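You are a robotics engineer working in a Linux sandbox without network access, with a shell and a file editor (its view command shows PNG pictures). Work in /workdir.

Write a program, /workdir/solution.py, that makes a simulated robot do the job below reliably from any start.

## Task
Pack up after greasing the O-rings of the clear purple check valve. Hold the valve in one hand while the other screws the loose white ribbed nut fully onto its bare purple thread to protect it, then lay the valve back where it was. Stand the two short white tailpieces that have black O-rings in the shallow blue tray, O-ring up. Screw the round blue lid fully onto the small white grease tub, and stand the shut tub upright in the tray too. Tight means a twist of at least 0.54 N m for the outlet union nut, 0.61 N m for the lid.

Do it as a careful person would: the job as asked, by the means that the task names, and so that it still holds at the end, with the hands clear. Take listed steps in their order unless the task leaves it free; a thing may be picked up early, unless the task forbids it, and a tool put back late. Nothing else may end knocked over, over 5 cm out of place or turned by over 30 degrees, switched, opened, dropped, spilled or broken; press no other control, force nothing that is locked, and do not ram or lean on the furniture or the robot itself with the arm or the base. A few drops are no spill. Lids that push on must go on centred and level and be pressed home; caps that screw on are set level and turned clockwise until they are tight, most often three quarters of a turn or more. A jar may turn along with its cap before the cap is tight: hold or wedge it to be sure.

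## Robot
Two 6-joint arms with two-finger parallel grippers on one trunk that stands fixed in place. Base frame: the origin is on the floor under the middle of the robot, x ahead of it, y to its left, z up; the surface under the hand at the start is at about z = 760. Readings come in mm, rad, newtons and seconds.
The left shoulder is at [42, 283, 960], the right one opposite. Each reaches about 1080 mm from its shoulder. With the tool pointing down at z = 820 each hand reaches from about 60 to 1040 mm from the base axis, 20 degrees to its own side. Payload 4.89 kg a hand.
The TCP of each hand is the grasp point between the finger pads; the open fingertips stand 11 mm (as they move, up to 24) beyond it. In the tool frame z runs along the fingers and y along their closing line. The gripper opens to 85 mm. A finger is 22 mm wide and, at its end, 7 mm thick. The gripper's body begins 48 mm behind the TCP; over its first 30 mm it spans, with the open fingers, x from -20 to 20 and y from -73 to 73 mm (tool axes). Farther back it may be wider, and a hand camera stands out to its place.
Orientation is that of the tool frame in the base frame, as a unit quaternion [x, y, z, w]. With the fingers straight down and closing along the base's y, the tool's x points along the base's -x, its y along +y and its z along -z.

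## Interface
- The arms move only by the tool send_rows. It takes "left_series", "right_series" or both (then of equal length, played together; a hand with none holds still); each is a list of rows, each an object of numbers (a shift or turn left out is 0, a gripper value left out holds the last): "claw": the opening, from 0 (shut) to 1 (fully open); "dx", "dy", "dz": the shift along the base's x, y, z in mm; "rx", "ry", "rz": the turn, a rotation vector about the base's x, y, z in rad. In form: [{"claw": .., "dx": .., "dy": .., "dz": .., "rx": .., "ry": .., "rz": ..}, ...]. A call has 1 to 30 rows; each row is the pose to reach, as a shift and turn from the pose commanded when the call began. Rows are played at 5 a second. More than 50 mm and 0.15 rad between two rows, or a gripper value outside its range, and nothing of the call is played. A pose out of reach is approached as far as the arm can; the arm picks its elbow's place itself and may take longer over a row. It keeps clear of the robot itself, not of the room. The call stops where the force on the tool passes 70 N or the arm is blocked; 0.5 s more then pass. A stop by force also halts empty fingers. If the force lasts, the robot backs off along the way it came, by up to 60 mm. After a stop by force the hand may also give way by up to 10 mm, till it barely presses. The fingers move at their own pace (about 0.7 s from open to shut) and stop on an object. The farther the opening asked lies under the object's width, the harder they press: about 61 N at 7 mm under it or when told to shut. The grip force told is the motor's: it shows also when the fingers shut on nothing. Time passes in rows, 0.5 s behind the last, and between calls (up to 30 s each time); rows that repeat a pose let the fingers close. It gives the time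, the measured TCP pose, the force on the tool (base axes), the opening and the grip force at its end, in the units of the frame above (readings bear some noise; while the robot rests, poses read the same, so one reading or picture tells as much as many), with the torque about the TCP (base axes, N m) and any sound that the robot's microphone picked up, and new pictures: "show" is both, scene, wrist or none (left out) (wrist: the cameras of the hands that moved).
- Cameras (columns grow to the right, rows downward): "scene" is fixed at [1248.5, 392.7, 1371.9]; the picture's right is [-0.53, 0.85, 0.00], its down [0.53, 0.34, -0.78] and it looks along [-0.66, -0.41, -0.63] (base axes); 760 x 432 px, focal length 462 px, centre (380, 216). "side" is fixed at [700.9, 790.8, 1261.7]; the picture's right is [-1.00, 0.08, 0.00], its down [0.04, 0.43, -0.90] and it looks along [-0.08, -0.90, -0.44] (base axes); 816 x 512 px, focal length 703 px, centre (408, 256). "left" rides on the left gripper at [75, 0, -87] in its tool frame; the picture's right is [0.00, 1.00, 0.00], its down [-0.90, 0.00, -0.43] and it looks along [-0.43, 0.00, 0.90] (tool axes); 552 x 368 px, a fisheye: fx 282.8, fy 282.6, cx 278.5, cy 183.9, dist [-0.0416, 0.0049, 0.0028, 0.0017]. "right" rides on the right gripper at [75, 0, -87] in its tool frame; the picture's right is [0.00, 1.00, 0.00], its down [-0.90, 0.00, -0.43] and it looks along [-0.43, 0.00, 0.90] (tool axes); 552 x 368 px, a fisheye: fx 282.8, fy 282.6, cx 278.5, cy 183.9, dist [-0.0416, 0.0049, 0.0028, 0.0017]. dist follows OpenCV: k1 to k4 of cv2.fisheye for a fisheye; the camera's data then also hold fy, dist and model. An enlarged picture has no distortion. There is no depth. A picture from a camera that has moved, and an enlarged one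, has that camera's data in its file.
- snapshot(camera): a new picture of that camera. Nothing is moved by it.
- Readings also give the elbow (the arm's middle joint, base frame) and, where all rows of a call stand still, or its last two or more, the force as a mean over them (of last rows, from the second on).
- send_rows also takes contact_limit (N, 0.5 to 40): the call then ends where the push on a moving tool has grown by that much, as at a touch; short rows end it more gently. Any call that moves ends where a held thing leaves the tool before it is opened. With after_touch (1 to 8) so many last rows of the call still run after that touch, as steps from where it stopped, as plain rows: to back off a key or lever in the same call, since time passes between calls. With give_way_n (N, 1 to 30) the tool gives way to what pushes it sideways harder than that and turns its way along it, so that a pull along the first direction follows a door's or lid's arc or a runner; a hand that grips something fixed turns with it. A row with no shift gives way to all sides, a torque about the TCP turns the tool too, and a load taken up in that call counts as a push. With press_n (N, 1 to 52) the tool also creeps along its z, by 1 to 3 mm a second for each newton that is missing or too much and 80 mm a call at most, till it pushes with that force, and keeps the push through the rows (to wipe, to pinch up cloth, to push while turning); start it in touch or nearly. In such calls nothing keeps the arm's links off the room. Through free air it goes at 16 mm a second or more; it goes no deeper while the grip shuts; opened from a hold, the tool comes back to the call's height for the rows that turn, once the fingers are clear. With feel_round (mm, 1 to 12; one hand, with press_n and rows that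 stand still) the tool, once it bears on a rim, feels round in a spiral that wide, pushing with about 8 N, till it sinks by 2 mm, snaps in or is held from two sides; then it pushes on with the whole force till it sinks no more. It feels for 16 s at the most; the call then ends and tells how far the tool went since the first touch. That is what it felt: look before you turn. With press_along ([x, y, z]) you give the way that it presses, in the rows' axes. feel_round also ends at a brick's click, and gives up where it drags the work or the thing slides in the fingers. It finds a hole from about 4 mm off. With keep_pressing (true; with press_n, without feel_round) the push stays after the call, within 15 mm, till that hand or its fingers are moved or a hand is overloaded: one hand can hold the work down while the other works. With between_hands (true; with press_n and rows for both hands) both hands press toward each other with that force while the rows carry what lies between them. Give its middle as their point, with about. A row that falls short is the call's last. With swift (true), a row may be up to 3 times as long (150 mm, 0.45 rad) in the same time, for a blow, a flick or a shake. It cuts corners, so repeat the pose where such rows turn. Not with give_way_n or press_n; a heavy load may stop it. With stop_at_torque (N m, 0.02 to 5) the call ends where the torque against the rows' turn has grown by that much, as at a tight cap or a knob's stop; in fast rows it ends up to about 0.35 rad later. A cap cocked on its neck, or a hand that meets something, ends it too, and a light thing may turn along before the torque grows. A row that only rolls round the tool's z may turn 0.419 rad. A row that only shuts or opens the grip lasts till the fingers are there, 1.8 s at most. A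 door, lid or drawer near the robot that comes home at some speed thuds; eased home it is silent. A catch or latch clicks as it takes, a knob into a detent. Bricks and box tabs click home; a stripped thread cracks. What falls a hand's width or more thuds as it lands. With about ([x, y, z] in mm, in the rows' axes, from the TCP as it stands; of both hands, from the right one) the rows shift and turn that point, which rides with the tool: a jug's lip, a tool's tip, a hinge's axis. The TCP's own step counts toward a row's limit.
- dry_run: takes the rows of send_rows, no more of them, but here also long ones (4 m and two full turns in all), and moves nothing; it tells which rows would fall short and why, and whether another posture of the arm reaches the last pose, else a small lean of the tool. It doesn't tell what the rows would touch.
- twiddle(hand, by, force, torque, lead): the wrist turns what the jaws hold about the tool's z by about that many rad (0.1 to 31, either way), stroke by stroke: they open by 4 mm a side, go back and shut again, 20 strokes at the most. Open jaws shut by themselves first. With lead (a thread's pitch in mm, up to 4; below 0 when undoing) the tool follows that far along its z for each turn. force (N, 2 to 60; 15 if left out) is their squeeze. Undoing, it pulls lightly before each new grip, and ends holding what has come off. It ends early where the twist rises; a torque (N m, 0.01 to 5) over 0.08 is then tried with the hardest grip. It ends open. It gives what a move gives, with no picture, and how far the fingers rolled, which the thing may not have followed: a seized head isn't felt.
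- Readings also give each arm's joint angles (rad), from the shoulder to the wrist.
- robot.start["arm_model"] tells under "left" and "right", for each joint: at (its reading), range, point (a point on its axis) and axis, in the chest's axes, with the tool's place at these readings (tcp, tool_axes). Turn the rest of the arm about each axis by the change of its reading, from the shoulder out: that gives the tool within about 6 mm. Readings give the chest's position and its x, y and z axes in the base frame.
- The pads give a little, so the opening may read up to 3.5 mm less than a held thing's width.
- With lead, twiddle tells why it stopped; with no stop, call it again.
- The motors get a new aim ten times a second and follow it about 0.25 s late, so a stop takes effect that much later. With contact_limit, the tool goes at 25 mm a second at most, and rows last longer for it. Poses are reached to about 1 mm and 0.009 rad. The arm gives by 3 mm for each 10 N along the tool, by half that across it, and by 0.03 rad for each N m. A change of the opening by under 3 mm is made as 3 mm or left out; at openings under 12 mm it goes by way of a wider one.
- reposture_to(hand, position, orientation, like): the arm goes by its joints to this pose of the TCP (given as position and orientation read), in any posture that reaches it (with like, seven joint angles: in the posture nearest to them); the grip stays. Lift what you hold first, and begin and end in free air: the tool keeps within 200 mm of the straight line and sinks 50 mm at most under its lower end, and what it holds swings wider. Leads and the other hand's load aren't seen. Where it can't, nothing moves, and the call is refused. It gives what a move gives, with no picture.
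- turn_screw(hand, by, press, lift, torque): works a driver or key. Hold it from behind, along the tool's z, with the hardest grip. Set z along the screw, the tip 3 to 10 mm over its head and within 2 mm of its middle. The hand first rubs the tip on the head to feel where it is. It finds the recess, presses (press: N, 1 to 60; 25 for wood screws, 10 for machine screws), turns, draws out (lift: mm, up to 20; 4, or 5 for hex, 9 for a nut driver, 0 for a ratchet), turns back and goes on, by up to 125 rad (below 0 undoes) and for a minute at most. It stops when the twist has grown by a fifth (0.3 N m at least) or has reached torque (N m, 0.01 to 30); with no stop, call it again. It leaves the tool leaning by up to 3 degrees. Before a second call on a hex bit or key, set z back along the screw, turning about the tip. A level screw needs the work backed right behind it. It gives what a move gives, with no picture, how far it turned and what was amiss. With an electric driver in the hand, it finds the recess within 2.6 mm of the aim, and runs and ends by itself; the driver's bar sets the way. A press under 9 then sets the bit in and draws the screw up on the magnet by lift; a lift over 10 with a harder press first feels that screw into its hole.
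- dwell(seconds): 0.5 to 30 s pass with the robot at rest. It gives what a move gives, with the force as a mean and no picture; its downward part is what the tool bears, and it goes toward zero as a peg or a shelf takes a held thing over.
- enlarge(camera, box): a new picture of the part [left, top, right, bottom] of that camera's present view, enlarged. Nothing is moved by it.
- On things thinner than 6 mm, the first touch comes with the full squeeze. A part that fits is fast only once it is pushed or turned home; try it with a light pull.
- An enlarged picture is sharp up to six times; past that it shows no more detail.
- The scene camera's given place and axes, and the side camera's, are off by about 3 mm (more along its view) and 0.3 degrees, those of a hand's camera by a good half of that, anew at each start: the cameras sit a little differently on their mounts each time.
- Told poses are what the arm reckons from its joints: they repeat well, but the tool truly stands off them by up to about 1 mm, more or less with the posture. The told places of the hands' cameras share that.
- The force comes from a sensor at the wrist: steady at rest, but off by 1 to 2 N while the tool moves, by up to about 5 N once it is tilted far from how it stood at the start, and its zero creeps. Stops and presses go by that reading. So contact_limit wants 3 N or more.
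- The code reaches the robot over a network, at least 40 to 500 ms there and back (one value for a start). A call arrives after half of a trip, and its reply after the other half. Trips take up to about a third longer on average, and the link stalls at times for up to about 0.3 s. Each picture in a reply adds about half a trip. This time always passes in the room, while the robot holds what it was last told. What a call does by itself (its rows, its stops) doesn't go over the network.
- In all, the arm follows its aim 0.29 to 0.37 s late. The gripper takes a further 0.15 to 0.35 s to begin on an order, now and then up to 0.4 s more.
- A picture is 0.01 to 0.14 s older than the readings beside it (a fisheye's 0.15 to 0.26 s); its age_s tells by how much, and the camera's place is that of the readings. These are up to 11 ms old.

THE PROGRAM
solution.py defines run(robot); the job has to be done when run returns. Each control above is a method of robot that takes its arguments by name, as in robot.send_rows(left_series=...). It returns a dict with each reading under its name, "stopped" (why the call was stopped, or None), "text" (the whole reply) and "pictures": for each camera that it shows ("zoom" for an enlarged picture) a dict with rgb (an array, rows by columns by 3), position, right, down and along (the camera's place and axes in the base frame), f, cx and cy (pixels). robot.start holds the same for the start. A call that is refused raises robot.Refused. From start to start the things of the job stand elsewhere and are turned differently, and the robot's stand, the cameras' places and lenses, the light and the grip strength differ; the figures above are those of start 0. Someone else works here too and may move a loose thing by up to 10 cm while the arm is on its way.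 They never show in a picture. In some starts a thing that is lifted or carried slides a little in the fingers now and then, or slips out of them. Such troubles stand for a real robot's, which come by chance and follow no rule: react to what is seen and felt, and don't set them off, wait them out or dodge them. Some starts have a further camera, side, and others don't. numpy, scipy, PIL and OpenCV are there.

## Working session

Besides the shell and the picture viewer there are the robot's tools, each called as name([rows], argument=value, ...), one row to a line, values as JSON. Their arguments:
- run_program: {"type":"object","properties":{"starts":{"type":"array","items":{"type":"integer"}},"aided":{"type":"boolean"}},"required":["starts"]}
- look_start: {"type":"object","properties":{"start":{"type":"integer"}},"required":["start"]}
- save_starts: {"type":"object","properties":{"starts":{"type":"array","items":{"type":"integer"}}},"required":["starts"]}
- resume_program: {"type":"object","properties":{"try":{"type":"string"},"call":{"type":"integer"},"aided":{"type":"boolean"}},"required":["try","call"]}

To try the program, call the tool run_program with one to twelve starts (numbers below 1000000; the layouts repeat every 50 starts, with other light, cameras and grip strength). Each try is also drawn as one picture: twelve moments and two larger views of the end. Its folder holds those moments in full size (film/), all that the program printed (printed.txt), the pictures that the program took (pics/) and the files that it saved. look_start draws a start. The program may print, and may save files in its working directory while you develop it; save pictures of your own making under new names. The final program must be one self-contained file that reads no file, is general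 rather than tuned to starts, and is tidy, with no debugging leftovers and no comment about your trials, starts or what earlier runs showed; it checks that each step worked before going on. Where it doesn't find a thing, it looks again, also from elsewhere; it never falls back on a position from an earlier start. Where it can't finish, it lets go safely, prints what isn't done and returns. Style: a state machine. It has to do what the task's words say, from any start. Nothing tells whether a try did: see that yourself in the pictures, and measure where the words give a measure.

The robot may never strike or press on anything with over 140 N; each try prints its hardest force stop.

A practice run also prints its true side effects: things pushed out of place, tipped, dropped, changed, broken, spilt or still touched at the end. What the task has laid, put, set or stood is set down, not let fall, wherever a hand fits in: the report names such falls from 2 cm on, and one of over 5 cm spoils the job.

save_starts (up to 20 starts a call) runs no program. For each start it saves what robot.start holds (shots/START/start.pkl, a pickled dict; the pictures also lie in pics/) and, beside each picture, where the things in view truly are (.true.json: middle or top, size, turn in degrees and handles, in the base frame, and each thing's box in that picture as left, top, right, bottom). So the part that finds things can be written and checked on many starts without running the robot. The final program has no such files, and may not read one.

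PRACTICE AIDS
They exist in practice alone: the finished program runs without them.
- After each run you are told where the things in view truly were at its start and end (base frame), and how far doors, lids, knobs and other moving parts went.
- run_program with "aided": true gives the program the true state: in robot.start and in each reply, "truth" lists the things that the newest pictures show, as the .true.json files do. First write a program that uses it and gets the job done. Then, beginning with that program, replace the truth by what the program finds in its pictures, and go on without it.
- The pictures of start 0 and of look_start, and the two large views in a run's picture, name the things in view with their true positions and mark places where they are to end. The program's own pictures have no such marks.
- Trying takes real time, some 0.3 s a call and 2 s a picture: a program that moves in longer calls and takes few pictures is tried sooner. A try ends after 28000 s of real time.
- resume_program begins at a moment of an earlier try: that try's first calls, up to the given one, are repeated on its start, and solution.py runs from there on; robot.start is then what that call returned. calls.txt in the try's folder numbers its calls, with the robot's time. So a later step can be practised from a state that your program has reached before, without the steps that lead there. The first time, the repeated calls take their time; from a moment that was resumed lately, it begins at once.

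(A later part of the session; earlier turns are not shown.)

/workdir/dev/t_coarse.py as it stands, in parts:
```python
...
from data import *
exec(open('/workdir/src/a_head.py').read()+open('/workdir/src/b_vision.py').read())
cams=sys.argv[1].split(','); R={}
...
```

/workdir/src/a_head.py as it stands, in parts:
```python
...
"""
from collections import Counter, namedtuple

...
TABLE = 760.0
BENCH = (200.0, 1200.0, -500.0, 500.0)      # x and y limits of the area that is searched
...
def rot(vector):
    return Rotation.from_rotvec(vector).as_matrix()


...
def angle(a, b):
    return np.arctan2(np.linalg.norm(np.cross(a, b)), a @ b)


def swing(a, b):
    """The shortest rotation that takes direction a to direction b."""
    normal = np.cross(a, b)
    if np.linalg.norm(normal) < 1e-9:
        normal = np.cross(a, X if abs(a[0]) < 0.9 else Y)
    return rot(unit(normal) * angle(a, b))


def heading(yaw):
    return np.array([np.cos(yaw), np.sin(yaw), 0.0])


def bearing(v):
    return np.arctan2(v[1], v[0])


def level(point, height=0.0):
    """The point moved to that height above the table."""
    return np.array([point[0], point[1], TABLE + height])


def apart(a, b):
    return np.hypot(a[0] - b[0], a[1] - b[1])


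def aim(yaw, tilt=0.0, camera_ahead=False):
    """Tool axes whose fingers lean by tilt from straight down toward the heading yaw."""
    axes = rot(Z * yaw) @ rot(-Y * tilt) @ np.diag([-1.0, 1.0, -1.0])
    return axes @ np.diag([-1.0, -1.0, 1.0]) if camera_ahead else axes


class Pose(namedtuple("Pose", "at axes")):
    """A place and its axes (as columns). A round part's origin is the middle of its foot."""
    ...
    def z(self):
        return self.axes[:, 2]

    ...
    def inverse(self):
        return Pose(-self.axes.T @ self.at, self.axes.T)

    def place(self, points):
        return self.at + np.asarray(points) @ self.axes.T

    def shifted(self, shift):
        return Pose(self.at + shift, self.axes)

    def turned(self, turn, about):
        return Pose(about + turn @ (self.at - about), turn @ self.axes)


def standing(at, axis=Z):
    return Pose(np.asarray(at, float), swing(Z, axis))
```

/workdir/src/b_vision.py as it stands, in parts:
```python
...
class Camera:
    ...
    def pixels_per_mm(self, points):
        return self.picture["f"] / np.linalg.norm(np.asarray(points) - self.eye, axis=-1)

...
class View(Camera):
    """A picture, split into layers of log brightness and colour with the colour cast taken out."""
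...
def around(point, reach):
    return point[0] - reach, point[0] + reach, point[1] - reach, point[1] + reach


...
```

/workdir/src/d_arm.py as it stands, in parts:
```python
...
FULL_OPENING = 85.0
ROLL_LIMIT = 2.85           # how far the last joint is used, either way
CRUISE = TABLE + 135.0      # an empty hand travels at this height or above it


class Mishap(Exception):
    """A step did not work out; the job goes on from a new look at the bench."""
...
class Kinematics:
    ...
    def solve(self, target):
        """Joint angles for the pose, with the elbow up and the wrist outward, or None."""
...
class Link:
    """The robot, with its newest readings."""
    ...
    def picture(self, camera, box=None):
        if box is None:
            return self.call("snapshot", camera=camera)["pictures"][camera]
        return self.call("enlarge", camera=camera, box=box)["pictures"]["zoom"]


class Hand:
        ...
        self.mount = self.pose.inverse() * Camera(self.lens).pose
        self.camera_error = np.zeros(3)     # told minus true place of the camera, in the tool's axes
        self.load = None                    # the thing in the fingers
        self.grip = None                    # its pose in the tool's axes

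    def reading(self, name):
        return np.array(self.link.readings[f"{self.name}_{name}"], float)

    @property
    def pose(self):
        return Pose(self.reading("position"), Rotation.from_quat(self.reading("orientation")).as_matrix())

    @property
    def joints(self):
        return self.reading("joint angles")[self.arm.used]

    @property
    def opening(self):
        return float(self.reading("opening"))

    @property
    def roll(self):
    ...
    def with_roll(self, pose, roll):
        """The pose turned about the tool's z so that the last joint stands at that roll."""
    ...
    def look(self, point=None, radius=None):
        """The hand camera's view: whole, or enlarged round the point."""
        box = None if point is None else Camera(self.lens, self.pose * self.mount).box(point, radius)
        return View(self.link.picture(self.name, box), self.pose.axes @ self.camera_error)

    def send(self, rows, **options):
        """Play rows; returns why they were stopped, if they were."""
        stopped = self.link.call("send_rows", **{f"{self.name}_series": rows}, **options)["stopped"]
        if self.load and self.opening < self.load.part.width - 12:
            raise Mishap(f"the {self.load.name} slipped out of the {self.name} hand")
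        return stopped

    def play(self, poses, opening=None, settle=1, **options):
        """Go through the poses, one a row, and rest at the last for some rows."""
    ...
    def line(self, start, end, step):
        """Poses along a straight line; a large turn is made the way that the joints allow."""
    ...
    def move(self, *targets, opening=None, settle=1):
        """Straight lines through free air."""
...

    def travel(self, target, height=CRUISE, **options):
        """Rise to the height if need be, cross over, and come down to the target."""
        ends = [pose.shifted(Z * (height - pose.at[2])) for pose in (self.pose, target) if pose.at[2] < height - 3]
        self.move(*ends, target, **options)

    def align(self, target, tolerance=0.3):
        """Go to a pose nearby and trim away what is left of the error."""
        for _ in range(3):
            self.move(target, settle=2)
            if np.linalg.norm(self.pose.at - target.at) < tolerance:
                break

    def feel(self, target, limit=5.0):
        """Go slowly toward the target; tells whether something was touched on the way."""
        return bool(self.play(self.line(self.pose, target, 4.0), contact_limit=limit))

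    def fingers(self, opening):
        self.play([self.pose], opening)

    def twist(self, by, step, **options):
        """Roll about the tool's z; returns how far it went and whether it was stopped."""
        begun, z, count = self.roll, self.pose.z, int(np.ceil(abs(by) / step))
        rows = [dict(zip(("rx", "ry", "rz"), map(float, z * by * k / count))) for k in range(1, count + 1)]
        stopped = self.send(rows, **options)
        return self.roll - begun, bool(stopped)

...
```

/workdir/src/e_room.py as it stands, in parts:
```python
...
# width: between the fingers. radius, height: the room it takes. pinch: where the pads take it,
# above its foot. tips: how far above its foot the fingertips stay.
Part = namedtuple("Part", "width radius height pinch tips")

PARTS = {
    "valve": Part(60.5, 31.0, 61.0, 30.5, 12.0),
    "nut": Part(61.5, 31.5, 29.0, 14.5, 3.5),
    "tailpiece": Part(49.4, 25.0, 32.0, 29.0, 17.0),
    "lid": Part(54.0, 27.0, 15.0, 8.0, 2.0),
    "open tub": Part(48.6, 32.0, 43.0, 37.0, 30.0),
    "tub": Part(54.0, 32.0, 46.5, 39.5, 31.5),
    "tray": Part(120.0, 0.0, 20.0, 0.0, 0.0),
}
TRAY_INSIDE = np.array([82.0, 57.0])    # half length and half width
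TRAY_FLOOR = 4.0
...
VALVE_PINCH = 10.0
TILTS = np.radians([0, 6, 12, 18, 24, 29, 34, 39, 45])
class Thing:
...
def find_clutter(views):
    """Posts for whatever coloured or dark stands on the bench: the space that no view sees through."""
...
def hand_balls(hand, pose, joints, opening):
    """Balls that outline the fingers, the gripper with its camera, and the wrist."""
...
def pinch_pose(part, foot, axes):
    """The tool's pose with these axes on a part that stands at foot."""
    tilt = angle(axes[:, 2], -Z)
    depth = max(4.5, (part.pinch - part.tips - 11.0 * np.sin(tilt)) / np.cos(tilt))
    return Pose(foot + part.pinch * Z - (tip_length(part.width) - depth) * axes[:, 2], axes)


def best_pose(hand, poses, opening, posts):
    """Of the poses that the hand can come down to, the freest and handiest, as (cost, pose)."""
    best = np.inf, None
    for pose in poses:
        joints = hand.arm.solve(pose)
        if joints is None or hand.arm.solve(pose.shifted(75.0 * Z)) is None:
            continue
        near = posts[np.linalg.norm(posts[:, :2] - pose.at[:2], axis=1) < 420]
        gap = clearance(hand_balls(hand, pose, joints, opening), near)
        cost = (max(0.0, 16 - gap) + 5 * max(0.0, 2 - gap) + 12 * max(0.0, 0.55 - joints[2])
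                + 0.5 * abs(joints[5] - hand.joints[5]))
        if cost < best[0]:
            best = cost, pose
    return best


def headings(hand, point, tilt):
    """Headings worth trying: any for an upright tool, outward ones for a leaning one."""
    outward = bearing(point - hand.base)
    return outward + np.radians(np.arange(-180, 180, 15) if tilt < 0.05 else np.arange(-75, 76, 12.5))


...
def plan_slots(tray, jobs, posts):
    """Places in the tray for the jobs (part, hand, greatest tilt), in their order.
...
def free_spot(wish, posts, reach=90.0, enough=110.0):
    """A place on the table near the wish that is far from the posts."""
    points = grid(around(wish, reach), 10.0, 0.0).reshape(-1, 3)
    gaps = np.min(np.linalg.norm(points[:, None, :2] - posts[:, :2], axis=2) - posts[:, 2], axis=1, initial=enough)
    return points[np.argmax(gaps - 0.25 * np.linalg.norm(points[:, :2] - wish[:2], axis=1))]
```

View /workdir/start0/pics/000_scene.png

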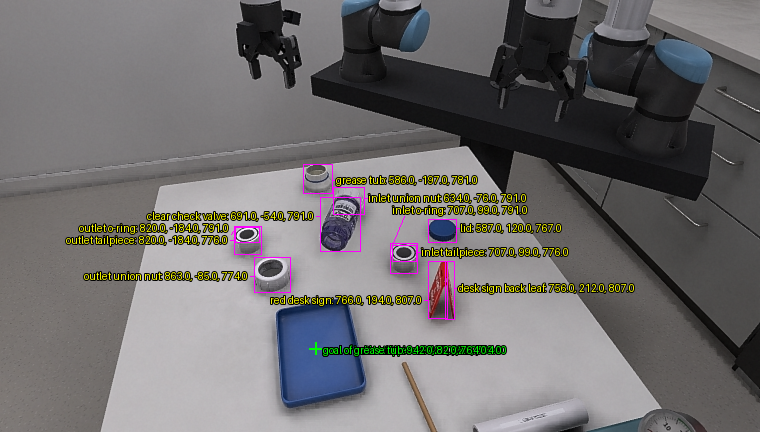

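```bash
cd /workdir && python - <<'EOF'
import re
p='src/d_arm.py'; s=open(p).read()
s=s.replace('''CRUISE = TABLE + 135.0      # an empty hand travels at this height or above it
''','')
s=s.replace('''    def travel(self, target, height=CRUISE, **options):
        """Rise to the height if need be, cross over, and come down to the target."""
        ends = [pose.shifted(Z * (height - pose.at[2])) for pose in (self.pose, target) if pose.at[2] < height - 3]
        self.move(*ends, target, **options)

''','')
s=s.replace('''    def feel(self, target, limit=5.0):
        """Go slowly toward the target; tells whether something was touched on the way."""
        return bool(self.play(self.line(self.pose, target, 4.0), contact_limit=limit))
''','''    def feel(self, target, step=4.0, limit=5.0):
        """Go slowly toward the target; tells whether something was touched on the way."""
        return bool(self.play(self.line(self.pose, target, step), contact_limit=limit))
''')
s=s[:s.index('    def twist(self')]+'''    def twist(self, by, step, axis, **options):
        """Turn about the z of the pose `axis` as onto a right-hand thread; tells whether it was stopped."""
        count = int(np.ceil(abs(by) / step))
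        rows = [dict(zip(("rx", "ry", "rz"), map(float, -axis.z * by * k / count))) for k in range(1, count + 1)]
        return bool(self.send(rows, about=(axis.at - self.pose.at).tolist(), **options))

    def roll_to(self, roll):
        by = roll - self.roll
        count = int(np.ceil(abs(by) / 0.4))
        self.send([dict(zip(("rx", "ry", "rz"), map(float, self.pose.z * by * k / count))) for k in range(1, count + 1)])

    def torque(self):
        """The twist about the tool's z at rest; positive where it resists screwing on."""
        self.link.call("dwell", seconds=0.5)
        return float(-self.reading("ft_torque") @ self.pose.z)

    def grasp(self, thing, width):
        """Shut the fingers on the thing; tells whether something of that width is between them."""
        self.fingers(0.0)
        if abs(self.opening - width) > 4.5:
            return False
        grip = self.pose.inverse() * thing.pose
        self.load, self.grip = thing, grip.shifted(-Y * grip.at[1])
        return True

    def let_go(self, margin=11.0):
        if self.load:
            self.load.pose = self.held
        self.load = self.grip = None
        self.fingers(self.opening + margin)

'''
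s=s.replace('''    @property
    def joints(self):''','''    @property
    def held(self):
        return self.pose * self.grip

    @property
    def joints(self):''')
open(p,'w').write(s)
EOF
cat > src/f_bench.py <<'EOF'
# ---------------------------------------------------------------- finding and moving things

def poll(views, kind):
    """Places on the bench where the views see this kind of thing, as (votes, pose)."""
    hits = [(score, view.pixels_per_mm(pose.at), pose) for view in views for score, pose in spot(view, kind, BENCH)]
    places = []
    for _, _, pose in hits:
        near = [hit for hit in hits if apart(hit[2].at, pose.at) < 30]
        places.append((sum(hit[0] for hit in near), max(near, key=lambda hit: hit[0] * hit[1] ** 2)[2]))
    return places


class Bench:
    """What is known about the bench, and the ways to look at, take and put down its things."""

    def __init__(self, robot):
        self.link = Link(robot)
        self.hands = Hand(self.link, "left"), Hand(self.link, "right")
        self.cameras = [name for name in ("scene", "side") if name in robot.start["pictures"]]
        self.valve, self.nut, self.tray = Thing("valve", "valve"), Thing("nut", "nut"), Thing("tray", "tray")
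        self.tailpieces = Thing("tailpiece", "tailpiece"), Thing("tailpiece", "tailpiece")
        self.lid, self.tub = Thing("lid", "lid"), Thing("tub", "open tub")
        self.things = [self.valve, self.nut, *self.tailpieces, self.lid, self.tub, self.tray]
        self.clutter = np.zeros((0, 4))

    def other(self, hand):
        return self.hands[hand is self.hands[0]]

    def posts(self, without=()):
        """All that stands on the bench."""
        skipped = [*without, *(hand.load for hand in self.hands)]
        posts = [post for thing in self.things if thing.pose and thing not in skipped for post in thing.posts()]
        return np.vstack([self.clutter, *posts])

    def in_tray(self, point):
        return bool(self.tray.pose and np.all(np.abs(self.tray.pose.inverse().place(point)[:2]) < TRAY_INSIDE - 12))

    def floor(self, point):
        return level(point, TRAY_FLOOR if self.in_tray(point) else 0.0)

    # ---- looking

    def fixed_views(self):
        return [View(self.link.picture(name)) for name in self.cameras]

    def survey(self, attempt):
        """Look over the whole bench, from other places at each attempt; returns what wasn't found."""
        sway = 45.0 * min(attempt, 1) * heading(2.4 * attempt)
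        for hand in self.hands:
            self.park(hand)
        views = self.fixed_views()
        for hand in self.hands:
            for x, y, yaw in ((420.0, 90.0, 0.0), (720.0, 170.0, -0.3)):
                self.travel(hand, Pose(level([x, hand.side * y], 270.0) + sway, aim(hand.side * yaw)))
                views.append(hand.look())
            self.park(hand)
        wanted = list(self.things)
        places = [(*place, kind) for kind in {thing.kind for thing in wanted} for place in poll(views, kind)]
        for thing in wanted:
            thing.pose = None
        for votes, pose, kind in sorted(places, key=lambda place: -place[0]):
            thing = next((thing for thing in wanted if thing.kind == kind), None)
            if thing and votes > 0.9 and (thing is self.tray or not self.occupied(pose.at, thing)):
                thing.pose = pose
                wanted.remove(thing)
        clutter = find_clutter(views)
        known = np.vstack([post for thing in self.things if thing.pose for post in thing.posts()] + [np.zeros(4)])
        beside = np.min(np.linalg.norm(clutter[:, None, :2] - known[:, :2], axis=2) - known[:, 2], axis=1)
        self.clutter = clutter[(beside > 18) & ~np.array([self.in_tray(post[:3]) for post in clutter], bool)]
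        return wanted

    def occupied(self, point, thing):
        """Whether another thing is known to be there."""
        return any(apart(point, post) < post[2] + 5 for other in self.things
                   if other.pose and other not in (thing, self.tray) for post in other.posts())

    def guesses(self, hand, thing):
        """Where the thing was last seen, and then where it may have been moved to."""
        last = thing.pose
        yield last
        area = around(last.at, 130 + thing.part.sight)
        for name in (hand.name, *self.cameras):
            view = hand.look() if name == hand.name else View(self.link.picture(name))
            yield from (pose for _, pose in spot(view, thing.kind, area)[:3]
                        if thing is self.tray or not self.occupied(pose.at, thing))

    def locate(self, hand, thing):
        """Measure the thing with the hand's camera; returns how far it is from where it was thought to be."""
        last = thing.pose
        for guess in self.guesses(hand, thing):
            view = hand.look(guess.at + thing.part.pinch / 2 * Z, thing.part.sight)
            pose, support = measure(view, thing.kind, guess)
            if support > thing.part.support:
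                thing.pose = pose.shifted(Z * (guess.at[2] - pose.at[2]))
                return apart(last.at, pose.at) + 60 * angle(last.z, pose.z)
        raise Mishap(f"the {thing.name} is not where it was")

    # ---- moving

    def safe_height(self, hand, target):
        """How high the TCP has to be on the way to the target."""
        start, posts = hand.pose.at, self.posts()
        way = (target.at - start)[:2]
        shares = np.clip((posts[:, :2] - start[:2]) @ way / (way @ way + 1e-9), 0, 1)
        near = np.linalg.norm(start[:2] + shares[:, None] * way - posts[:, :2], axis=1) < posts[:, 2] + 100
        hang = max(24.0, hand.load.part.pinch + 15 if hand.load else 0.0)
        return np.max(posts[near, 3], initial=TABLE + 20) + hang + 20

    def travel(self, hand, target, **options):
        """Draw back to a safe height if need be, cross over, and come down to the target."""
        height = self.safe_height(hand, target)
        ends = [raised(pose, height) for pose in (hand.pose, target) if pose.at[2] < height - 3]
        hand.move(*ends, target, **options)

    def park(self, hand):
        home = Pose(np.array([470.0, hand.side * 330.0, TABLE + 280.0]), aim(0.0))
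        if np.linalg.norm(hand.pose.at - home.at) > 10:
            self.travel(hand, home, opening=FULL_OPENING, settle=0)

    def obstacles(self, hand, without=()):
        """The things on the bench, and the other arm with its load."""
        other = self.other(hand)
        balls = hand_balls(other, other.pose, other.joints, other.opening)
        arm = np.c_[balls[:, :2], balls[:, 3] + 25, balls[:, 2] + balls[:, 3] + 60]
        return np.vstack([self.posts(without), arm])

    def grasps(self, hand, thing, tilt):
        """Tool poses that take the thing, leaning by the tilt."""
        if thing is not self.valve:
            return [pinch_pose(thing.part, thing.pose.at, aim(yaw, tilt, tilt > 0))
                    for yaw in headings(hand, thing.pose.at, tilt)]
        return [pinch_pose(thing.part, level(thing.pose.place(VALVE_PINCH * Z)), aim(bearing(thing.pose.z)))]

    def plan_grasp(self, hand, thing, tilts):
        """The best pose to take the thing from, as (cost, pose)."""
        posts = self.obstacles(hand, [thing])
        return min((best_pose(hand, self.grasps(hand, thing, tilt), thing.part.width + 16, posts) for tilt in tilts),
                   key=lambda plan: plan[0])

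    def take(self, hand, thing, tilt=0.0):
        """Look at the thing from above and again from close by, and pick it up."""
        part = thing.part
        rise = (part.height - part.tips + 14) * Z
        for _ in range(5):
            target, planned_for = self.plan_grasp(hand, thing, [tilt])[1], thing.pose
            if target is None:
                raise Mishap(f"the {hand.name} hand cannot reach the {thing.name}")
            self.travel(hand, raised(target.shifted(rise), TABLE + 125), opening=part.width + 16, settle=2)
            if self.locate(hand, thing) > 8:
                continue
            hand.move(carried(target, planned_for, thing.pose).shifted(rise), settle=2)
            if self.locate(hand, thing) > 4:
                continue
            target = carried(target, planned_for, thing.pose)
            if not hand.feel(target) and hand.grasp(thing, part.width):
                hand.move(hand.pose.shifted(rise), settle=0)
                return
            hand.fingers(part.width + 16)
            hand.move(hand.pose.shifted(rise), settle=0)
        raise Mishap(f"the {thing.name} could not be picked up")

    def plan_put(self, hand, foot):
        """The best tool pose that stands the load on that spot."""
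        upright = Pose(foot, swing(hand.held.z, Z) @ hand.held.axes) * hand.grip.inverse()
        poses = [upright.turned(rot(Z * yaw), foot) for yaw in np.radians(np.arange(0, 360, 10))]
        target = best_pose(hand, poses, hand.load.part.width + 11, self.obstacles(hand))[1]
        if target is None:
            raise Mishap(f"the {hand.name} hand cannot reach the place for the {hand.load.name}")
        return target

    def set_down(self, hand, target):
        """Lower the load till it rests, let go of it and draw back."""
        thing = hand.load
        self.travel(hand, target.shifted(45 * Z), settle=0)
        touched = hand.feel(target.shifted(5 * Z), limit=4.0) or hand.feel(target.shifted(-8 * Z), 1.5, limit=4.0)
        if not touched or hand.pose.at[2] > target.at[2] + 12:
            hand.move(target.shifted(45 * Z))
            raise Mishap(f"the {thing.name} did not come to rest where it should")
        hand.let_go()
        if thing is not self.valve:
            thing.pose = standing(self.floor(thing.pose.at))
        hand.move(hand.pose.shifted((thing.part.height - thing.part.tips + 14) * Z), settle=0)

    def bring_near(self, hand, thing):
        """Move a thing that only a leaning hand reaches to where an upright one does."""
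        tilt = min(TILTS, key=lambda t: self.plan_grasp(hand, thing, [t])[0] + 5 * t)
        self.take(hand, thing, tilt)
        wish = hand.base + 740 * heading(bearing(thing.pose.at - hand.base))
        self.set_down(hand, self.plan_put(hand, free_spot(wish, self.obstacles(hand))))


EOF
cat > src/g_job.py <<'EOF'
# ---------------------------------------------------------------- screwing

# neck, cap: the outlines of the two parts. end: how far the neck's end is from its part's origin.
# start, seat: how far the cap's mouth is down the neck as the thread takes, and when it is home.
Thread = namedtuple("Thread", "neck cap end pitch start seat tight")

NUT_THREAD = Thread("valve end", "held nut", 63.0, 2.4, 7.5, 16.0, 0.54)
LID_THREAD = Thread("open tub", "lid", 43.0, 4.0, 8.5, 11.5, 0.61)
TORQUE_MARGIN = 0.25
HOLD_HEIGHT = 230.0         # a level hand's wrist hangs clear of the bench at this height


class Joint:
    """A cap in one hand, and the neck that it goes on."""

    def __init__(self, bench, hand, body, thread):
        self.bench, self.hand, self.body, self.thread = bench, hand, body, thread
        self.holder = bench.other(hand)
        self.idle_torque = 0.0

    @property
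    def neck(self):
        pose = self.holder.held if self.holder.load is self.body else self.body.pose
        return pose.shifted(self.thread.end * pose.z)

    @property
    def depth(self):
        return float((self.neck.at - self.hand.held.at) @ self.neck.z)

    def sight(self, roll):
        """Measure the neck with the camera straight above it."""
        hand, neck = self.hand, self.neck
        pose = hand.with_roll(Pose(neck.at + 70 * Z, aim(0.0)), roll)
        pose = pose.shifted(-pose.axes[:, 0] * hand.mount.at[0])
        self.bench.travel(hand, raised(pose, self.bench.safe_height(hand, pose)), settle=3)
        view = hand.look(neck.at, 50)
        pose, support = fit(view, self.thread.neck, neck.shifted(-self.thread.end * neck.z), [5, 5, 4, 0, 0, 0])
        if support < 0.5:
            raise Mishap(f"the {self.body.name}'s neck is not where it was")
        return pose

    def find_neck(self):
        """Two looks from opposite sides cancel the camera's error, and tell it."""
        first, second = self.sight(np.pi - ROLL_LIMIT), self.sight(-ROLL_LIMIT)
        error = (second.at - first.at) / 2 * [1, 1, 0]
        self.hand.camera_error = self.hand.camera_error + self.hand.pose.axes.T @ error
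        self.body.pose = second.shifted(-error)
        if self.holder.load is self.body:
            self.holder.grip = self.holder.pose.inverse() * self.body.pose

    def find_cap(self):
        """Measure how the cap sits in the fingers."""
        hand = self.hand
        view = hand.look(hand.held.place(hand.load.part.height / 2 * Z), 50)
        pose, support = fit(view, self.thread.cap, hand.held, [3, 1, 3, 0.005, 0.06, 0], hand.pose.axes)
        if support < 0.4:
            raise Mishap(f"the {hand.load.name} sits badly in the {hand.name} hand")
        hand.grip = hand.pose.inverse() * pose

    def coaxial(self, depth):
        """The tool's pose that has the cap level on the neck's axis, that far down it."""
        neck, held = self.neck, self.hand.held
        return Pose(neck.at - depth * neck.z, swing(held.z, neck.z) @ held.axes) * self.hand.grip.inverse()

    def set_cap(self):
        """Lower the cap over the neck till it rests on the thread."""
        hand, thread = self.hand, self.thread
        self.find_cap()
        hand.move(self.coaxial(-30.0))
        hand.align(self.coaxial(-6.0))
        self.idle_torque = hand.torque()
        hand.feel(self.coaxial(thread.start + 4), 1.5, limit=4.0)
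        if self.depth < thread.start - 3.5:
            hand.send([{}] * 3, press_n=10.0, feel_round=4.0)
        if self.depth < thread.start - 3.5:
            hand.move(hand.pose.shifted(30 * Z))
            return False
        return True

    def regrip(self):
        """Open, turn back, and take the cap again on the neck's axis."""
        hand, cap = self.hand, self.hand.load
        neck, depth = self.neck, self.depth
        hand.let_go()
        hand.roll_to(-ROLL_LIMIT)
        cap.pose = neck.shifted(-depth * neck.z)
        hand.align(pinch_pose(cap.part, cap.pose.at, swing(hand.pose.z, -neck.z) @ hand.pose.axes), 0.5)
        if not hand.grasp(cap, cap.part.width):
            raise Mishap(f"the {cap.name} was lost while turning it")

    def turn(self, by, step, **options):
        if self.hand.roll > ROLL_LIMIT - 0.1:
            self.regrip()
        by = min(by, ROLL_LIMIT - self.hand.roll, 30 * step - 1e-3)
        return self.hand.twist(by, step, self.hand.held, **options)

    def run_down(self):
        """Turn the cap down till it meets its seat, slowly as it gets near."""
        thread = self.thread
        for _ in range(30):
            left = (thread.seat - 1.5 - self.depth) * 2 * np.pi / thread.pitch
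            by, step = (left, 0.14) if left > 1.0 else (1.5, 0.05)
            if self.turn(by, step, press_n=6.0, stop_at_torque=0.25) and self.hand.torque() - self.idle_torque > 0.2:
                return
        raise Mishap(f"the {self.hand.load.name} turns without getting tight")

    def tighten(self):
        """Add twist in small steps till it is well over what is asked; tells whether it got there."""
        wanted = self.thread.tight + TORQUE_MARGIN
        for _ in range(25):
            missing = wanted - (self.hand.torque() - self.idle_torque)
            if missing < 0:
                return True
            self.turn(np.clip(0.12 * missing, 0.025, 0.08), 0.04)
        return False


# ---------------------------------------------------------------- the job

class Job:
    """The state machine: each state is a method that returns the next state."""

    def __init__(self, robot):
        self.bench = Bench(robot)
        self.joint = None
        self.valve_home = None
        self.nut_tight = self.lid_tight = self.valve_back = False
        self.surveys = 0
        self.slots = {}

    def run(self):
        state, mishaps = self.survey, 0
        while state:
            try:
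                state = state()
            except Mishap as mishap:
                print(f"{state.__name__}: {mishap}")
                return

    def survey(self):
        missing = self.bench.survey(self.surveys)
        self.surveys += 1
        if missing:
            raise Mishap("not found: " + ", ".join(thing.name for thing in missing))
        return self.choose

    def stowed(self, thing):
        return self.bench.in_tray(thing.pose.at)

    def choose(self):
        bench = self.bench
        if not self.valve_back:
            return self.take_valve
        if not all(self.stowed(tailpiece) for tailpiece in bench.tailpieces):
            return self.stow
        if bench.lid in bench.things:
            return self.take_lid
        if not self.lid_tight:
            return self.hold_tub
        return self.inspect if self.stowed(bench.tub) else self.stow

    # ---- the valve and its nut

    def take_valve(self):
        bench, (left, right) = self.bench, self.bench.hands
        if bench.plan_grasp(right, bench.nut, [0.0])[0] > 25:
            bench.bring_near(right, bench.nut)
            bench.park(right)
        bench.take(left, bench.valve)
        self.valve_home = bench.valve.pose
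        hold = level(self.valve_home.at + [-80, 90, 0], HOLD_HEIGHT)
        left.move(raised(left.pose, TABLE + 170), Pose(hold, aim(-0.6, np.pi / 2)))
        return self.take_nut

    def take_nut(self):
        bench, right = self.bench, self.bench.hands[1]
        bench.take(right, bench.nut)
        self.joint = Joint(bench, right, bench.valve, NUT_THREAD)
        right.move(raised(right.pose, self.joint.neck.at[2] + 70), settle=0)
        return self.set_nut

    def set_nut(self):
        for _ in range(3):
            self.joint.find_neck()
            if self.joint.set_cap():
                self.bench.things.remove(self.bench.nut)
                return self.screw_nut
        raise Mishap("the nut does not go onto the thread")

    def screw_nut(self):
        joint, right = self.joint, self.joint.hand
        joint.run_down()
        if not joint.tighten() or joint.depth < NUT_THREAD.seat - 2.5:
            raise Mishap("the nut did not get tight on its seat")
        self.nut_tight = True
        right.let_go()
        right.move(right.pose.shifted(60 * Z), settle=0)
        self.bench.park(right)
        return self.lay_valve

    def lay_valve(self):
        bench, left = self.bench, self.bench.hands[0]
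        home = self.valve_home
        target = Pose(home.at, aim(bearing(home.z)))
        target = target.shifted(-target.axes @ left.grip.at)
        left.move(raised(target, TABLE + 170))
        bench.set_down(left, target)
        bench.park(left)
        self.valve_back = True
        return self.choose

    # ---- the tray

    def carrier(self, thing):
        """The hand that reaches both the thing and the tray best."""
        points = np.array([thing.pose.at, self.bench.tray.pose.at])
        return min(self.bench.hands, key=lambda hand: max(np.linalg.norm(points[:, :2] - hand.base[:2], axis=1)))

    def slot(self, hand, thing, greatest_tilt):
        """The thing's place in the tray, chosen so that what follows has room too."""
        bench = self.bench
        goods = [*bench.tailpieces, bench.tub]
        later = [other for other in goods if other is not thing and not self.stowed(other)]
        jobs = [(thing.part, hand, greatest_tilt)] + [(other.part, self.carrier(other), 9.0) for other in later]
        posts = [post for other in goods if other is not thing and other not in later for post in other.posts()]
        return plan_slots(bench.tray.pose, jobs, np.array(posts))[0]

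    def stow(self):
        bench = self.bench
        thing = next(thing for thing in (*bench.tailpieces, bench.tub) if not self.stowed(thing))
        hand = self.carrier(thing)
        bench.park(bench.other(hand))
        foot, posts = self.slot(hand, thing, 9.0), bench.obstacles(hand, [thing])

        def cost(tilt):
            poses = [pinch_pose(thing.part, foot, aim(yaw, tilt, tilt > 0)) for yaw in headings(hand, foot, tilt)]
            return best_pose(hand, poses, thing.part.width + 11, posts)[0] + bench.plan_grasp(hand, thing, [tilt])[0] + 4 * tilt

        bench.take(hand, thing, min(TILTS, key=cost))
        for _ in range(3):
            tray = bench.tray.pose
            bench.travel(hand, raised(bench.plan_put(hand, foot).shifted(45 * Z), TABLE + 150), settle=2)
            moved = bench.locate(hand, bench.tray)
            foot = bench.tray.pose.place(tray.inverse().place(foot))
            if moved < 15:
                bench.set_down(hand, bench.plan_put(hand, foot))
                return self.choose
        raise Mishap("the tray does not stay put")

    # ---- the tub and its lid

    def take_lid(self):
        bench = self.bench
        hand = min(bench.hands, key=lambda h: max(apart(h.base, bench.tub.pose.at) + 75, apart(h.base, bench.lid.pose.at)))
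        bench.park(bench.other(hand))
        bench.take(hand, bench.lid)
        self.joint = Joint(bench, hand, bench.tub, LID_THREAD)
        return self.set_lid

    def set_lid(self):
        bench, joint = self.bench, self.joint
        for _ in range(3):
            joint.find_neck()
            if joint.set_cap():
                break
        else:
            raise Mishap("the lid does not go onto the tub")
        for _ in range(2):
            joint.turn(2.8, 0.14, press_n=20.0, stop_at_torque=0.4)
        bench.things.remove(bench.lid)
        bench.tub.kind = "tub"
        return self.hold_tub

    def hold_tub(self):
        bench, joint = self.bench, self.joint
        hand, holder, tub = joint.hand, joint.holder, bench.tub
        in_hand = hand.pose.inverse() * tub.pose
        spot = free_spot(np.array([650.0, 0.0, TABLE]), bench.posts([tub]))
        upright = hand.with_roll(Pose(level(spot, HOLD_HEIGHT - 12 + in_hand.at[2]), aim(0.0)), 0.0)
        hand.move(raised(hand.pose, TABLE + 170), upright, settle=2)
        tub.pose = hand.pose * in_hand
        grip = Pose(tub.pose.at + 12 * Z, aim(-0.6 * holder.side, np.pi / 2))
        holder.move(grip.shifted(-150 * grip.z), grip.shifted(-55 * grip.z), opening=FULL_OPENING)
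        if holder.feel(grip) or not holder.grasp(tub, 64.0):
            raise Mishap("the tub could not be held")
        return self.screw_lid

    def screw_lid(self):
        bench, joint = self.bench, self.joint
        hand, holder, tub = joint.hand, joint.holder, bench.tub
        joint.run_down()
        if not joint.tighten():
            raise Mishap("the lid did not get tight")
        self.lid_tight = True
        holder.let_go(20.0)
        hand.load, hand.grip = tub, hand.pose.inverse() * tub.pose
        holder.move(holder.pose.shifted(-150 * holder.pose.z), settle=0)
        bench.park(holder)
        bench.set_down(hand, bench.plan_put(hand, level(tub.pose.at)))
        return self.choose

    def inspect(self):
        for hand in self.bench.hands:
            self.bench.park(hand)
        self.bench.survey(0)
        return None


def run(robot):
    Job(robot).run()
EOF
python - <<'EOF'
p='/workdir/src/e_room.py'; s=open(p).read()
s=s.replace('''# above its foot. tips: how far above its foot the fingertips stay.
Part = namedtuple("Part", "width radius height pinch tips")
''','''# above its foot. tips: how far above its foot the fingertips stay. sight: the radius that a close
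# look takes in. support: how much of its outline has to show.
Part = namedtuple("Part", "width radius height pinch tips sight support")
''')
s=s.replace('Part(60.5, 31.0, 61.0, 30.5, 12.0)','Part(60.5, 31.0, 61.0, 30.5, 12.0, 105.0, 0.4)')
s=s.replace('Part(61.5, 31.5, 29.0, 14.5, 3.5)','Part(61.5, 31.5, 29.0, 14.5, 3.5, 55.0, 0.7)')
s=s.replace('Part(49.4, 25.0, 32.0, 29.0, 17.0)','Part(49.4, 25.0, 32.0, 29.0, 17.0, 55.0, 0.7)')
s=s.replace('Part(54.0, 27.0, 15.0, 8.0, 2.0)','Part(54.0, 27.0, 15.0, 8.0, 2.0, 55.0, 0.6)')
s=s.replace('Part(48.6, 32.0, 43.0, 37.0, 30.0)','Part(48.6, 32.0, 43.0, 37.0, 30.0, 55.0, 0.6)')
s=s.replace('Part(54.0, 32.0, 46.5, 39.5, 31.5)','Part(54.0, 32.0, 46.5, 39.5, 31.5, 55.0, 0.45)')
s=s.replace('Part(120.0, 0.0, 20.0, 0.0, 0.0)','Part(120.0, 0.0, 20.0, 0.0, 0.0, 130.0, 0.35)')
s=s.replace('''def best_pose(hand''','''def raised(pose, height):
    """The tool's pose drawn back along its fingers, at a slope of 45 degrees or more, to that height."""
    back = -pose.z if pose.z[2] < -0.7 else Z
    return pose.shifted(back / back[2] * max(0.0, height - pose.at[2]))


def carried(pose, before, after):
    """The pose moved along with a thing that went from before to after."""
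    return pose.turned(swing(before.z, after.z), before.at).shifted(after.at - before.at)


def best_pose(hand''')
s=s.replace("hand.arm.solve(pose.shifted(75.0 * Z)) is None","hand.arm.solve(raised(pose.shifted(45.0 * Z), TABLE + 170)) is None")
open(p,'w').write(s)
p='/workdir/src/a_head.py'; s=open(p).read()
s=s.replace("from collections import Counter, namedtuple","from collections import namedtuple")
open(p,'w').write(s)
EOF
cat > dev/build.py <<'EOF'
import sys,glob
src=''.join(open(f).read() for f in sorted(glob.glob('/workdir/src/[a-z]_*.py')))
for extra in sys.argv[1:]:
    src+='\n\n'+open(f'/workdir/dev/{extra}.py').read()
open('/workdir/solution.py','w').write(src)
compile(src,'solution.py','exec'); print(len(src.split('\n')),'lines')
EOF
cat > dev/hook.py <<'EOF'
# ======== dev logging
import functools, traceback, time as _time, pickle as _pickle
_LOG = open('log.txt', 'w'); _S = dict(n=0, truth={}, r=None, job=None)
def log(*a):
    print(*a, file=_LOG, flush=True)
def _r(v, d=1):
    return np.round(np.asarray(v, float), d).tolist()
_NAMES = {'valve': ['clear check valve'], 'valve end': ['clear check valve'], 'nut': ['outlet union nut'], 'held nut': ['outlet union nut'],
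          'tailpiece': ['outlet tailpiece', 'inlet tailpiece'], 'lid': ['lid'], 'open tub': ['grease tub'], 'tub': ['grease tub'], 'tray': ['parts tray']}
def _c(t):
    return np.array(t.get('centre', t.get('top')), float)
def _tr(kind, near):
    ts = [_S['truth'][n] for n in _NAMES.get(kind, []) if n in _S['truth']]
    if not ts: return ''
    t = min(ts, key=lambda t: np.linalg.norm(_c(t)[:2]-near[:2]))
    return f"TRUE {_c(t).tolist()} yaw {t.get('yaw')} tilt {t.get('tilt')}"
class _Proxy:
    def __init__(s, robot):
        s._robot = robot; s.start = robot.start; s.Refused = robot.Refused; s._note(robot.start)
    def _note(s, r):
        t = r.get('truth'); out = []
        for x in ((t['things'] if isinstance(t, dict) else t) if t else []):
            old = _S['truth'].get(x['name']); _S['truth'][x['name']] = x
            if x['name'] in sum(_NAMES.values(), ['red desk sign']) and (old is None or np.abs(_c(old)-_c(x)).max() > 1.5 or abs(old.get('tilt', 0)-x.get('tilt', 0)) > 1):
                rel = ''
                R_ = _S['r']
                if R_:
                    for h in ('left', 'right'):
                        P = Pose(np.array(R_[h+'_position']), Rotation.from_quat(R_[h+'_orientation']).as_matrix())
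                        if np.linalg.norm(P.at-_c(x)) < 70: rel += f" in {h} {_r(P.inverse().place(_c(x)))}"
                out.append(f"      ~ {x['name']} {_c(x).tolist()} yaw {x.get('yaw')} tilt {x.get('tilt')}{rel}")
        return out
    def __getattr__(s, name):
        f = getattr(s._robot, name)
        def call(**kw):
            try:
                r = f(**kw)
            except s.Refused as e:
                log('   REFUSED', name, e); raise
            _S['n'] += 1
            if 'left_position' in r: _S['r'] = r
            if name == 'send_rows' or name == 'dwell':
                hs = [h for h in ('left', 'right') if h+'_series' in kw] or ['left', 'right']
                o = {k: (_r(v) if k == 'about' else v) for k, v in kw.items() if not k.endswith('_series')}
                extra = [l for l in r['text'].split('\n') if not l.startswith(('left', 'right', 'chest', 'time_s')) and l.strip()]
                for h in hs:
                    log(f"   #{_S['n']} t={r['time_s']} {h[0].upper()} n={len(kw.get(h+'_series', []))} {o or ''} p={r[h+'_position']} F={r[h+'_ft_force']} T={r[h+'_ft_torque']} o={r[h+'_opening']} g={r[h+'_grip_force']} j6={r[h+'_joint angles'][6]} {extra or ''}")
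            else:
                log(f"   #{_S['n']} {name} {kw}")
            for l in s._note(r): log(l)
            return r
        return call
_FITS = []
_fit0 = fit
def fit(view, kind, guess, *a, **k):
    f = _fit0(view, kind, guess, *a, **k)
    if not _S.get('quiet'):
        log(f"   FIT {kind} guess {_r(guess.at)} -> {_r(f.pose.at, 2)} z {_r(f.pose.z, 3)} support {f.support:.2f} {_tr(kind, f.pose.at)}")
        _FITS.append(dict(n=_S['n'], kind=kind, guess=tuple(guess), pose=tuple(f.pose), eye=view.eye, support=f.support, truth=dict(_S['truth']), r={k: v for k, v in (_S['r'] or {}).items() if k.startswith(('left', 'right'))}))
    return f
_measure0 = measure
def measure(view, kind, guess, *a, **k):
    _S['quiet'] = True
    try: f = _measure0(view, kind, guess, *a, **k)
    finally: _S['quiet'] = False
    log(f"   MEASURE {kind} guess {_r(guess.at)} -> {_r(f.pose.at, 2)} z {_r(f.pose.z, 3)} yaw {np.degrees(bearing(f.pose.axes[:, 0])):.1f} support {f.support:.2f} {_tr(kind, f.pose.at)}")
    _FITS.append(dict(n=_S['n'], kind=kind, guess=tuple(guess), pose=tuple(f.pose), eye=view.eye, support=f.support, truth=dict(_S['truth']), r={k: v for k, v in (_S['r'] or {}).items() if k.startswith(('left', 'right'))}))
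    return f
def _wrap(cls, name, after=None):
    f = getattr(cls, name)
    @functools.wraps(f)
    def g(self, *a, **k):
        args = [getattr(x, 'name', None) or (round(float(x), 2) if isinstance(x, (float, np.floating)) else '') for x in a]
        log(f"{'== ' if cls is Job else ' - '}{name} {args or ''} #{_S['n']}")
        try:
            r = f(self, *a, **k)
        except Mishap as e:
            log(f" ! {name}: {e}"); raise
        if after: after(self, r)
        return r
    setattr(cls, name, g)
for _n, _f in list(vars(Job).items()):
    if callable(_f) and _f.__code__.co_argcount == 1 and _n not in ('run', '__init__', 'choose'): _wrap(Job, _n)
def _after_survey(b, r):
    for t in b.things: log('     SURVEY', t.name, t.kind, t.pose and _r(t.pose.at), t.pose and _r(t.pose.z, 2), t.pose and _tr(t.kind, t.pose.at))
    log('     clutter', len(b.clutter))
_wrap(Bench, 'survey', _after_survey)
for _n in ('take', 'set_down', 'bring_near', 'park'):
    if hasattr(Bench, _n): _wrap(Bench, _n)
def _after_joint(j, r):
    if j.hand.load: log(f"     depth {j.depth:.2f} roll {j.hand.roll:.2f} grip {_r(j.hand.grip.at, 2)} z {_r(j.hand.grip.z, 3)} camerr {_r(j.hand.camera_error, 2)} -> {r}")
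for _n in ('find_neck', 'find_cap', 'set_cap', 'regrip', 'turn', 'run_down', 'tighten'):
    if hasattr(Joint, _n): _wrap(Joint, _n, _after_joint)
_run0 = run
def run(robot):
    t0 = _time.process_time()
    try:
        _run0(_Proxy(robot))
    except Exception:
        log(traceback.format_exc()); print(traceback.format_exc()[-900:])
    _pickle.dump(_FITS, open('fits.pkl', 'wb'))
    print('END t', _S['r'] and _S['r']['time_s'], 'calls', _S['n'], 'cpu', round(_time.process_time()-t0, 1))
EOF
python dev/build.py hook; python -m pyflakes solution.py 2>&1 | head
```

```text
1393 lines
python3.13: No module named pyflakes
```

run_program(starts=[0,1,2,3], aided=true)

```text
start 0: the program ran to its end; ended at 75 s after 36 calls; force stops 0; side effects: valve was pushed out of place; valve is still touched; outlet nut is still touched; picture: runs/007_start0/film.png
truly, at the start (base frame, mm): clear check valve middle [691.0, -54.0, 791.0], turned 111.0 degrees; outlet tailpiece middle [820.0, -184.0, 776.0], turned 45.0 degrees; parts tray top [942.0, 82.0, 764.0], turned -135.0 degrees; inlet tailpiece middle [707.0, 99.0, 776.0], turned 45.0 degrees; grease tub middle [586.0, -197.0, 781.0], turned -44.0 degrees; lid middle [587.0, 120.0, 767.0], turned 45.0 degrees; inlet union nut middle [634.0, -76.0, 791.0], turned -69.0 degrees; outlet o-ring middle [820.0, -184.0, 791.0], turned 45.0 degrees; desk sign back leaf middle [756.0, 212.0, 807.0], turned to 0.0 degrees (shut -20.0, open 0.0); inlet o-ring middle [707.0, 99.0, 791.0], turned 45.0 degrees; red desk sign middle [766.0, 194.0, 807.0], turned 29.0 degrees; outlet union nut middle [863.0, -85.0, 774.0], turned 45.0 degrees
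truly, at the end (base frame, mm): clear check valve middle [612.0, 37.0, 978.0], turned 57.0 degrees; outlet tailpiece middle [820.0, -184.0, 776.0], turned 45.0 degrees; parts tray top [942.0, 82.0, 764.0], turned -135.0 degrees; inlet tailpiece middle [707.0, 99.0, 776.0], turned 45.0 degrees; grease tub middle [586.0, -197.0, 781.0], turned -44.0 degrees; outlet union nut middle [862.0, -87.0, 1017.0], turned 45.0 degrees; inlet union nut middle [614.0, 35.0, 917.0], turned -123.0 degrees; inlet o-ring middle [707.0, 99.0, 791.0], turned 45.0 degrees; lid middle [587.0, 120.0, 767.0], turned 45.0 degrees; outlet o-ring middle [820.0, -184.0, 791.0], turned 45.0 degrees; red desk sign middle [766.0, 194.0, 807.0], turned 29.0 degrees; desk sign back leaf middle [756.0, 212.0, 807.0], turned to 0.0 degrees (shut -20.0, open 0.0); blue parts tray middle [942.0, 82.0, 770.0], turned -135.0 degrees
truly, parts that move: desk sign back leaf turns from -20 (shut) to 0 (open) degrees: 0 at the start, 0 to 0 on the way, 0 at the end; gauge needle turns from 0 (shut) to 240 (open) degrees: -0 at the start, -0 to -0 on the way, -0 at the end
take_nut: the right hand did not get to [ 863.  -86. 1113.]: None
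END t 75.1 calls 36 cpu 11.1

start 1: the program ran to its end; ended at 73 s after 34 calls; force stops 0; side effects: valve was pushed out of place; valve is still touched; outlet nut is still touched; picture: runs/007_start1/film.png
truly, at the start (base frame, mm): clear check valve middle [691.0, -54.0, 791.0], turned 111.0 degrees; outlet tailpiece middle [820.0, -184.0, 776.0], turned 45.0 degrees; parts tray top [955.0, 68.0, 764.0], turned 100.0 degrees; inlet tailpiece middle [707.0, 99.0, 776.0], turned 45.0 degrees; grease tub middle [429.0, 9.0, 781.0], turned -29.0 degrees; lid middle [587.0, 120.0, 767.0], turned 45.0 degrees; inlet union nut middle [634.0, -76.0, 791.0], turned -69.0 degrees; inlet o-ring middle [707.0, 99.0, 791.0], turned 45.0 degrees; outlet o-ring middle [820.0, -184.0, 791.0], turned 45.0 degrees; desk sign back leaf middle [756.0, 212.0, 807.0], turned to 0.0 degrees (shut -20.0, open 0.0); red desk sign middle [766.0, 194.0, 807.0], turned 29.0 degrees; outlet union nut middle [863.0, -85.0, 774.0], turned 45.0 degrees
truly, at the end (base frame, mm): clear check valve middle [611.0, 34.0, 980.0], turned 55.0 degrees; outlet tailpiece middle [820.0, -184.0, 776.0], turned 45.0 degrees; parts tray top [955.0, 68.0, 764.0], turned 100.0 degrees; inlet tailpiece middle [707.0, 99.0, 776.0], turned 45.0 degrees; grease tub middle [429.0, 9.0, 781.0], turned -29.0 degrees; outlet union nut middle [861.0, -87.0, 1016.0], turned 45.0 degrees; inlet union nut middle [612.0, 35.0, 919.0], turned -125.0 degrees; inlet o-ring middle [707.0, 99.0, 791.0], turned 45.0 degrees; lid middle [587.0, 120.0, 767.0], turned 45.0 degrees; outlet o-ring middle [820.0, -184.0, 791.0], turned 45.0 degrees; red desk sign middle [766.0, 194.0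, 807.0], turned 29.0 degrees; desk sign back leaf middle [756.0, 212.0, 807.0], turned to 0.0 degrees (shut -20.0, open 0.0); blue parts tray middle [955.0, 68.0, 770.0], turned 100.0 degrees
truly, parts that move: desk sign back leaf turns from -20 (shut) to 0 (open) degrees: 0 at the start, 0 to 0 on the way, 0 at the end; gauge needle turns from 0 (shut) to 240 (open) degrees: -0 at the start, -0 to -0 on the way, -0 at the end
take_nut: the right hand did not get to [ 864.  -87. 1113.]: None
END t 73.0 calls 34 cpu 9.0

start 2: the program ran to its end; ended at 261 s after 103 calls; force stops 0; side effects: valve was pushed out of place; valve is still touched; outlet nut is still touched; picture: runs/007_start2/film.png
truly, at the start (base frame, mm): clear check valve middle [655.0, -89.0, 791.0], turned 111.0 degrees; outlet tailpiece middle [785.0, -219.0, 776.0], turned 45.0 degrees; parts tray top [881.0, 34.0, 764.0], turned -43.0 degrees; inlet tailpiece middle [672.0, 63.0, 776.0], turned 45.0 degrees; grease tub middle [408.0, 12.0, 781.0], turned -31.0 degrees; desk sign back leaf middle [721.0, 177.0, 807.0], turned to 0.0 degrees (shut -20.0, open 0.0); red desk sign middle [731.0, 159.0, 807.0], turned 29.0 degrees; inlet o-ring middle [672.0, 63.0, 791.0], turned 45.0 degrees; lid middle [552.0, 85.0, 767.0], turned 45.0 degrees; long pipe stub middle [856.0, 361.0, 777.0], turned -134.0 degrees; inlet union nut middle [598.0, -111.0, 791.0], turned -69.0 degrees; wooden dowel middle [919.0, 247.0, 764.0], turned 51.0 degrees; outlet o-ring middle [785.0, -219.0, 791.0], turned 45.0 degrees; blue parts tray middle [881.0, 34.0, 770.0], turned -43.0 degrees; tester bleed button middle [932.0, 496.0, 840.0], slid to -0.0 (shut 0.0, open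 4.0); leak tester middle [911.0, 504.0, 835.0], turned 45.0 degrees
truly, at the end (base frame, mm): clear check valve middle [578.0, 2.0, 960.0], turned 32.0 degrees; outlet tailpiece middle [785.0, -219.0, 776.0], turned 45.0 degrees; parts tray top [881.0, 34.0, 764.0], turned -43.0 degrees; inlet tailpiece middle [672.0, 63.0, 776.0], turned 45.0 degrees; grease tub middle [408.0, 12.0, 781.0], turned -31.0 degrees; outlet union nut middle [577.0, 2.0, 1022.0], turned 26.0 degrees; inlet union nut middle [578.0, 2.0, 899.0], turned -148.0 degrees; inlet o-ring middle [672.0, 63.0, 791.0], turned 45.0 degrees; lid middle [552.0, 85.0, 767.0], turned 45.0 degrees; red desk sign middle [731.0, 159.0, 807.0], turned 29.0 degrees; desk sign back leaf middle [721.0, 177.0, 807.0], turned to 0.0 degrees (shut -20.0, open 0.0); outlet o-ring middle [785.0, -219.0, 791.0], turned 45.0 degrees; blue parts tray middle [881.0, 34.0, 770.0], turned -43.0 degrees
truly, parts that move: desk sign back leaf turns from -20 (shut) to 0 (open) degrees: 0 at the start, 0 to 0 on the way, 0 at the end; tester bleed button slides from 0 (shut) to 4 (open) mm: -0 at the start, -0 to -0 on the way, -0 at the end; gauge needle turns from 0 (shut) to 240 (open) degrees: -0 at the start, -0 to -0 on the way, -0 at the end; valve flap turns from 0 (shut) to 50 (open) degrees: -0 at the start, -0 to -0 on the way, -0 at the end
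screw_nut: the nut turns without getting tight
END t 261.1 calls 103 cpu 9.3

start 3: the program ran to its end; ended at 66 s after 32 calls; force stops 0; side effects: valve was pushed out of place; valve is still touched; outlet nut is still touched; picture: runs/007_start3/film.png
truly, at the start (base frame, mm): clear check valve middle [691.0, -54.0, 791.0], turned 111.0 degrees; outlet tailpiece middle [820.0, -184.0, 776.0], turned 45.0 degrees; parts tray top [938.0, 42.0, 764.0], turned -83.0 degrees; inlet tailpiece middle [707.0, 99.0, 776.0], turned 45.0 degrees; grease tub middle [634.0, 205.0, 781.0], turned 132.0 degrees; inlet union nut middle [634.0, -76.0, 791.0], turned -69.0 degrees; desk sign back leaf middle [756.0, 212.0, 807.0], turned to 0.0 degrees (shut -20.0, open 0.0); lid middle [587.0, 120.0, 767.0], turned 45.0 degrees; red desk sign middle [766.0, 194.0, 807.0], turned 29.0 degrees; outlet o-ring middle [820.0, -184.0, 791.0], turned 45.0 degrees; inlet o-ring middle [707.0, 99.0, 791.0], turned 45.0 degrees; outlet union nut middle [863.0, -85.0, 774.0], turned 45.0 degrees
truly, at the end (base frame, mm): clear check valve middle [614.0, 36.0, 977.0], turned 56.0 degrees; outlet tailpiece middle [820.0, -184.0, 776.0], turned 45.0 degrees; parts tray top [938.0, 42.0, 764.0], turned -83.0 degrees; inlet tailpiece middle [707.0, 99.0, 776.0], turned 45.0 degrees; grease tub middle [634.0, 205.0, 781.0], turned 132.0 degrees; outlet union nut middle [861.0, -84.0, 1011.0], turned 45.0 degrees; inlet union nut middle [614.0, 37.0, 915.0], turned -124.0 degrees; inlet o-ring middle [707.0, 99.0, 791.0], turned 45.0 degrees; lid middle [587.0, 120.0, 767.0], turned 45.0 degrees; outlet o-ring middle [820.0, -184.0, 791.0], turned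 45.0 degrees; red desk sign middle [766.0, 194.0, 807.0], turned 29.0 degrees; desk sign back leaf middle [756.0, 212.0, 807.0], turned to 0.0 degrees (shut -20.0, open 0.0); blue parts tray middle [938.0, 42.0, 770.0], turned -83.0 degrees
truly, parts that move: desk sign back leaf turns from -20 (shut) to 0 (open) degrees: 0 at the start, 0 to 0 on the way, 0 at the end; gauge needle turns from 0 (shut) to 240 (open) degrees: -0 at the start, -0 to -0 on the way, -0 at the end
take_nut: the right hand did not get to [ 865.  -83. 1114.]: None
END t 66.0 calls 32 cpu 9.5
```

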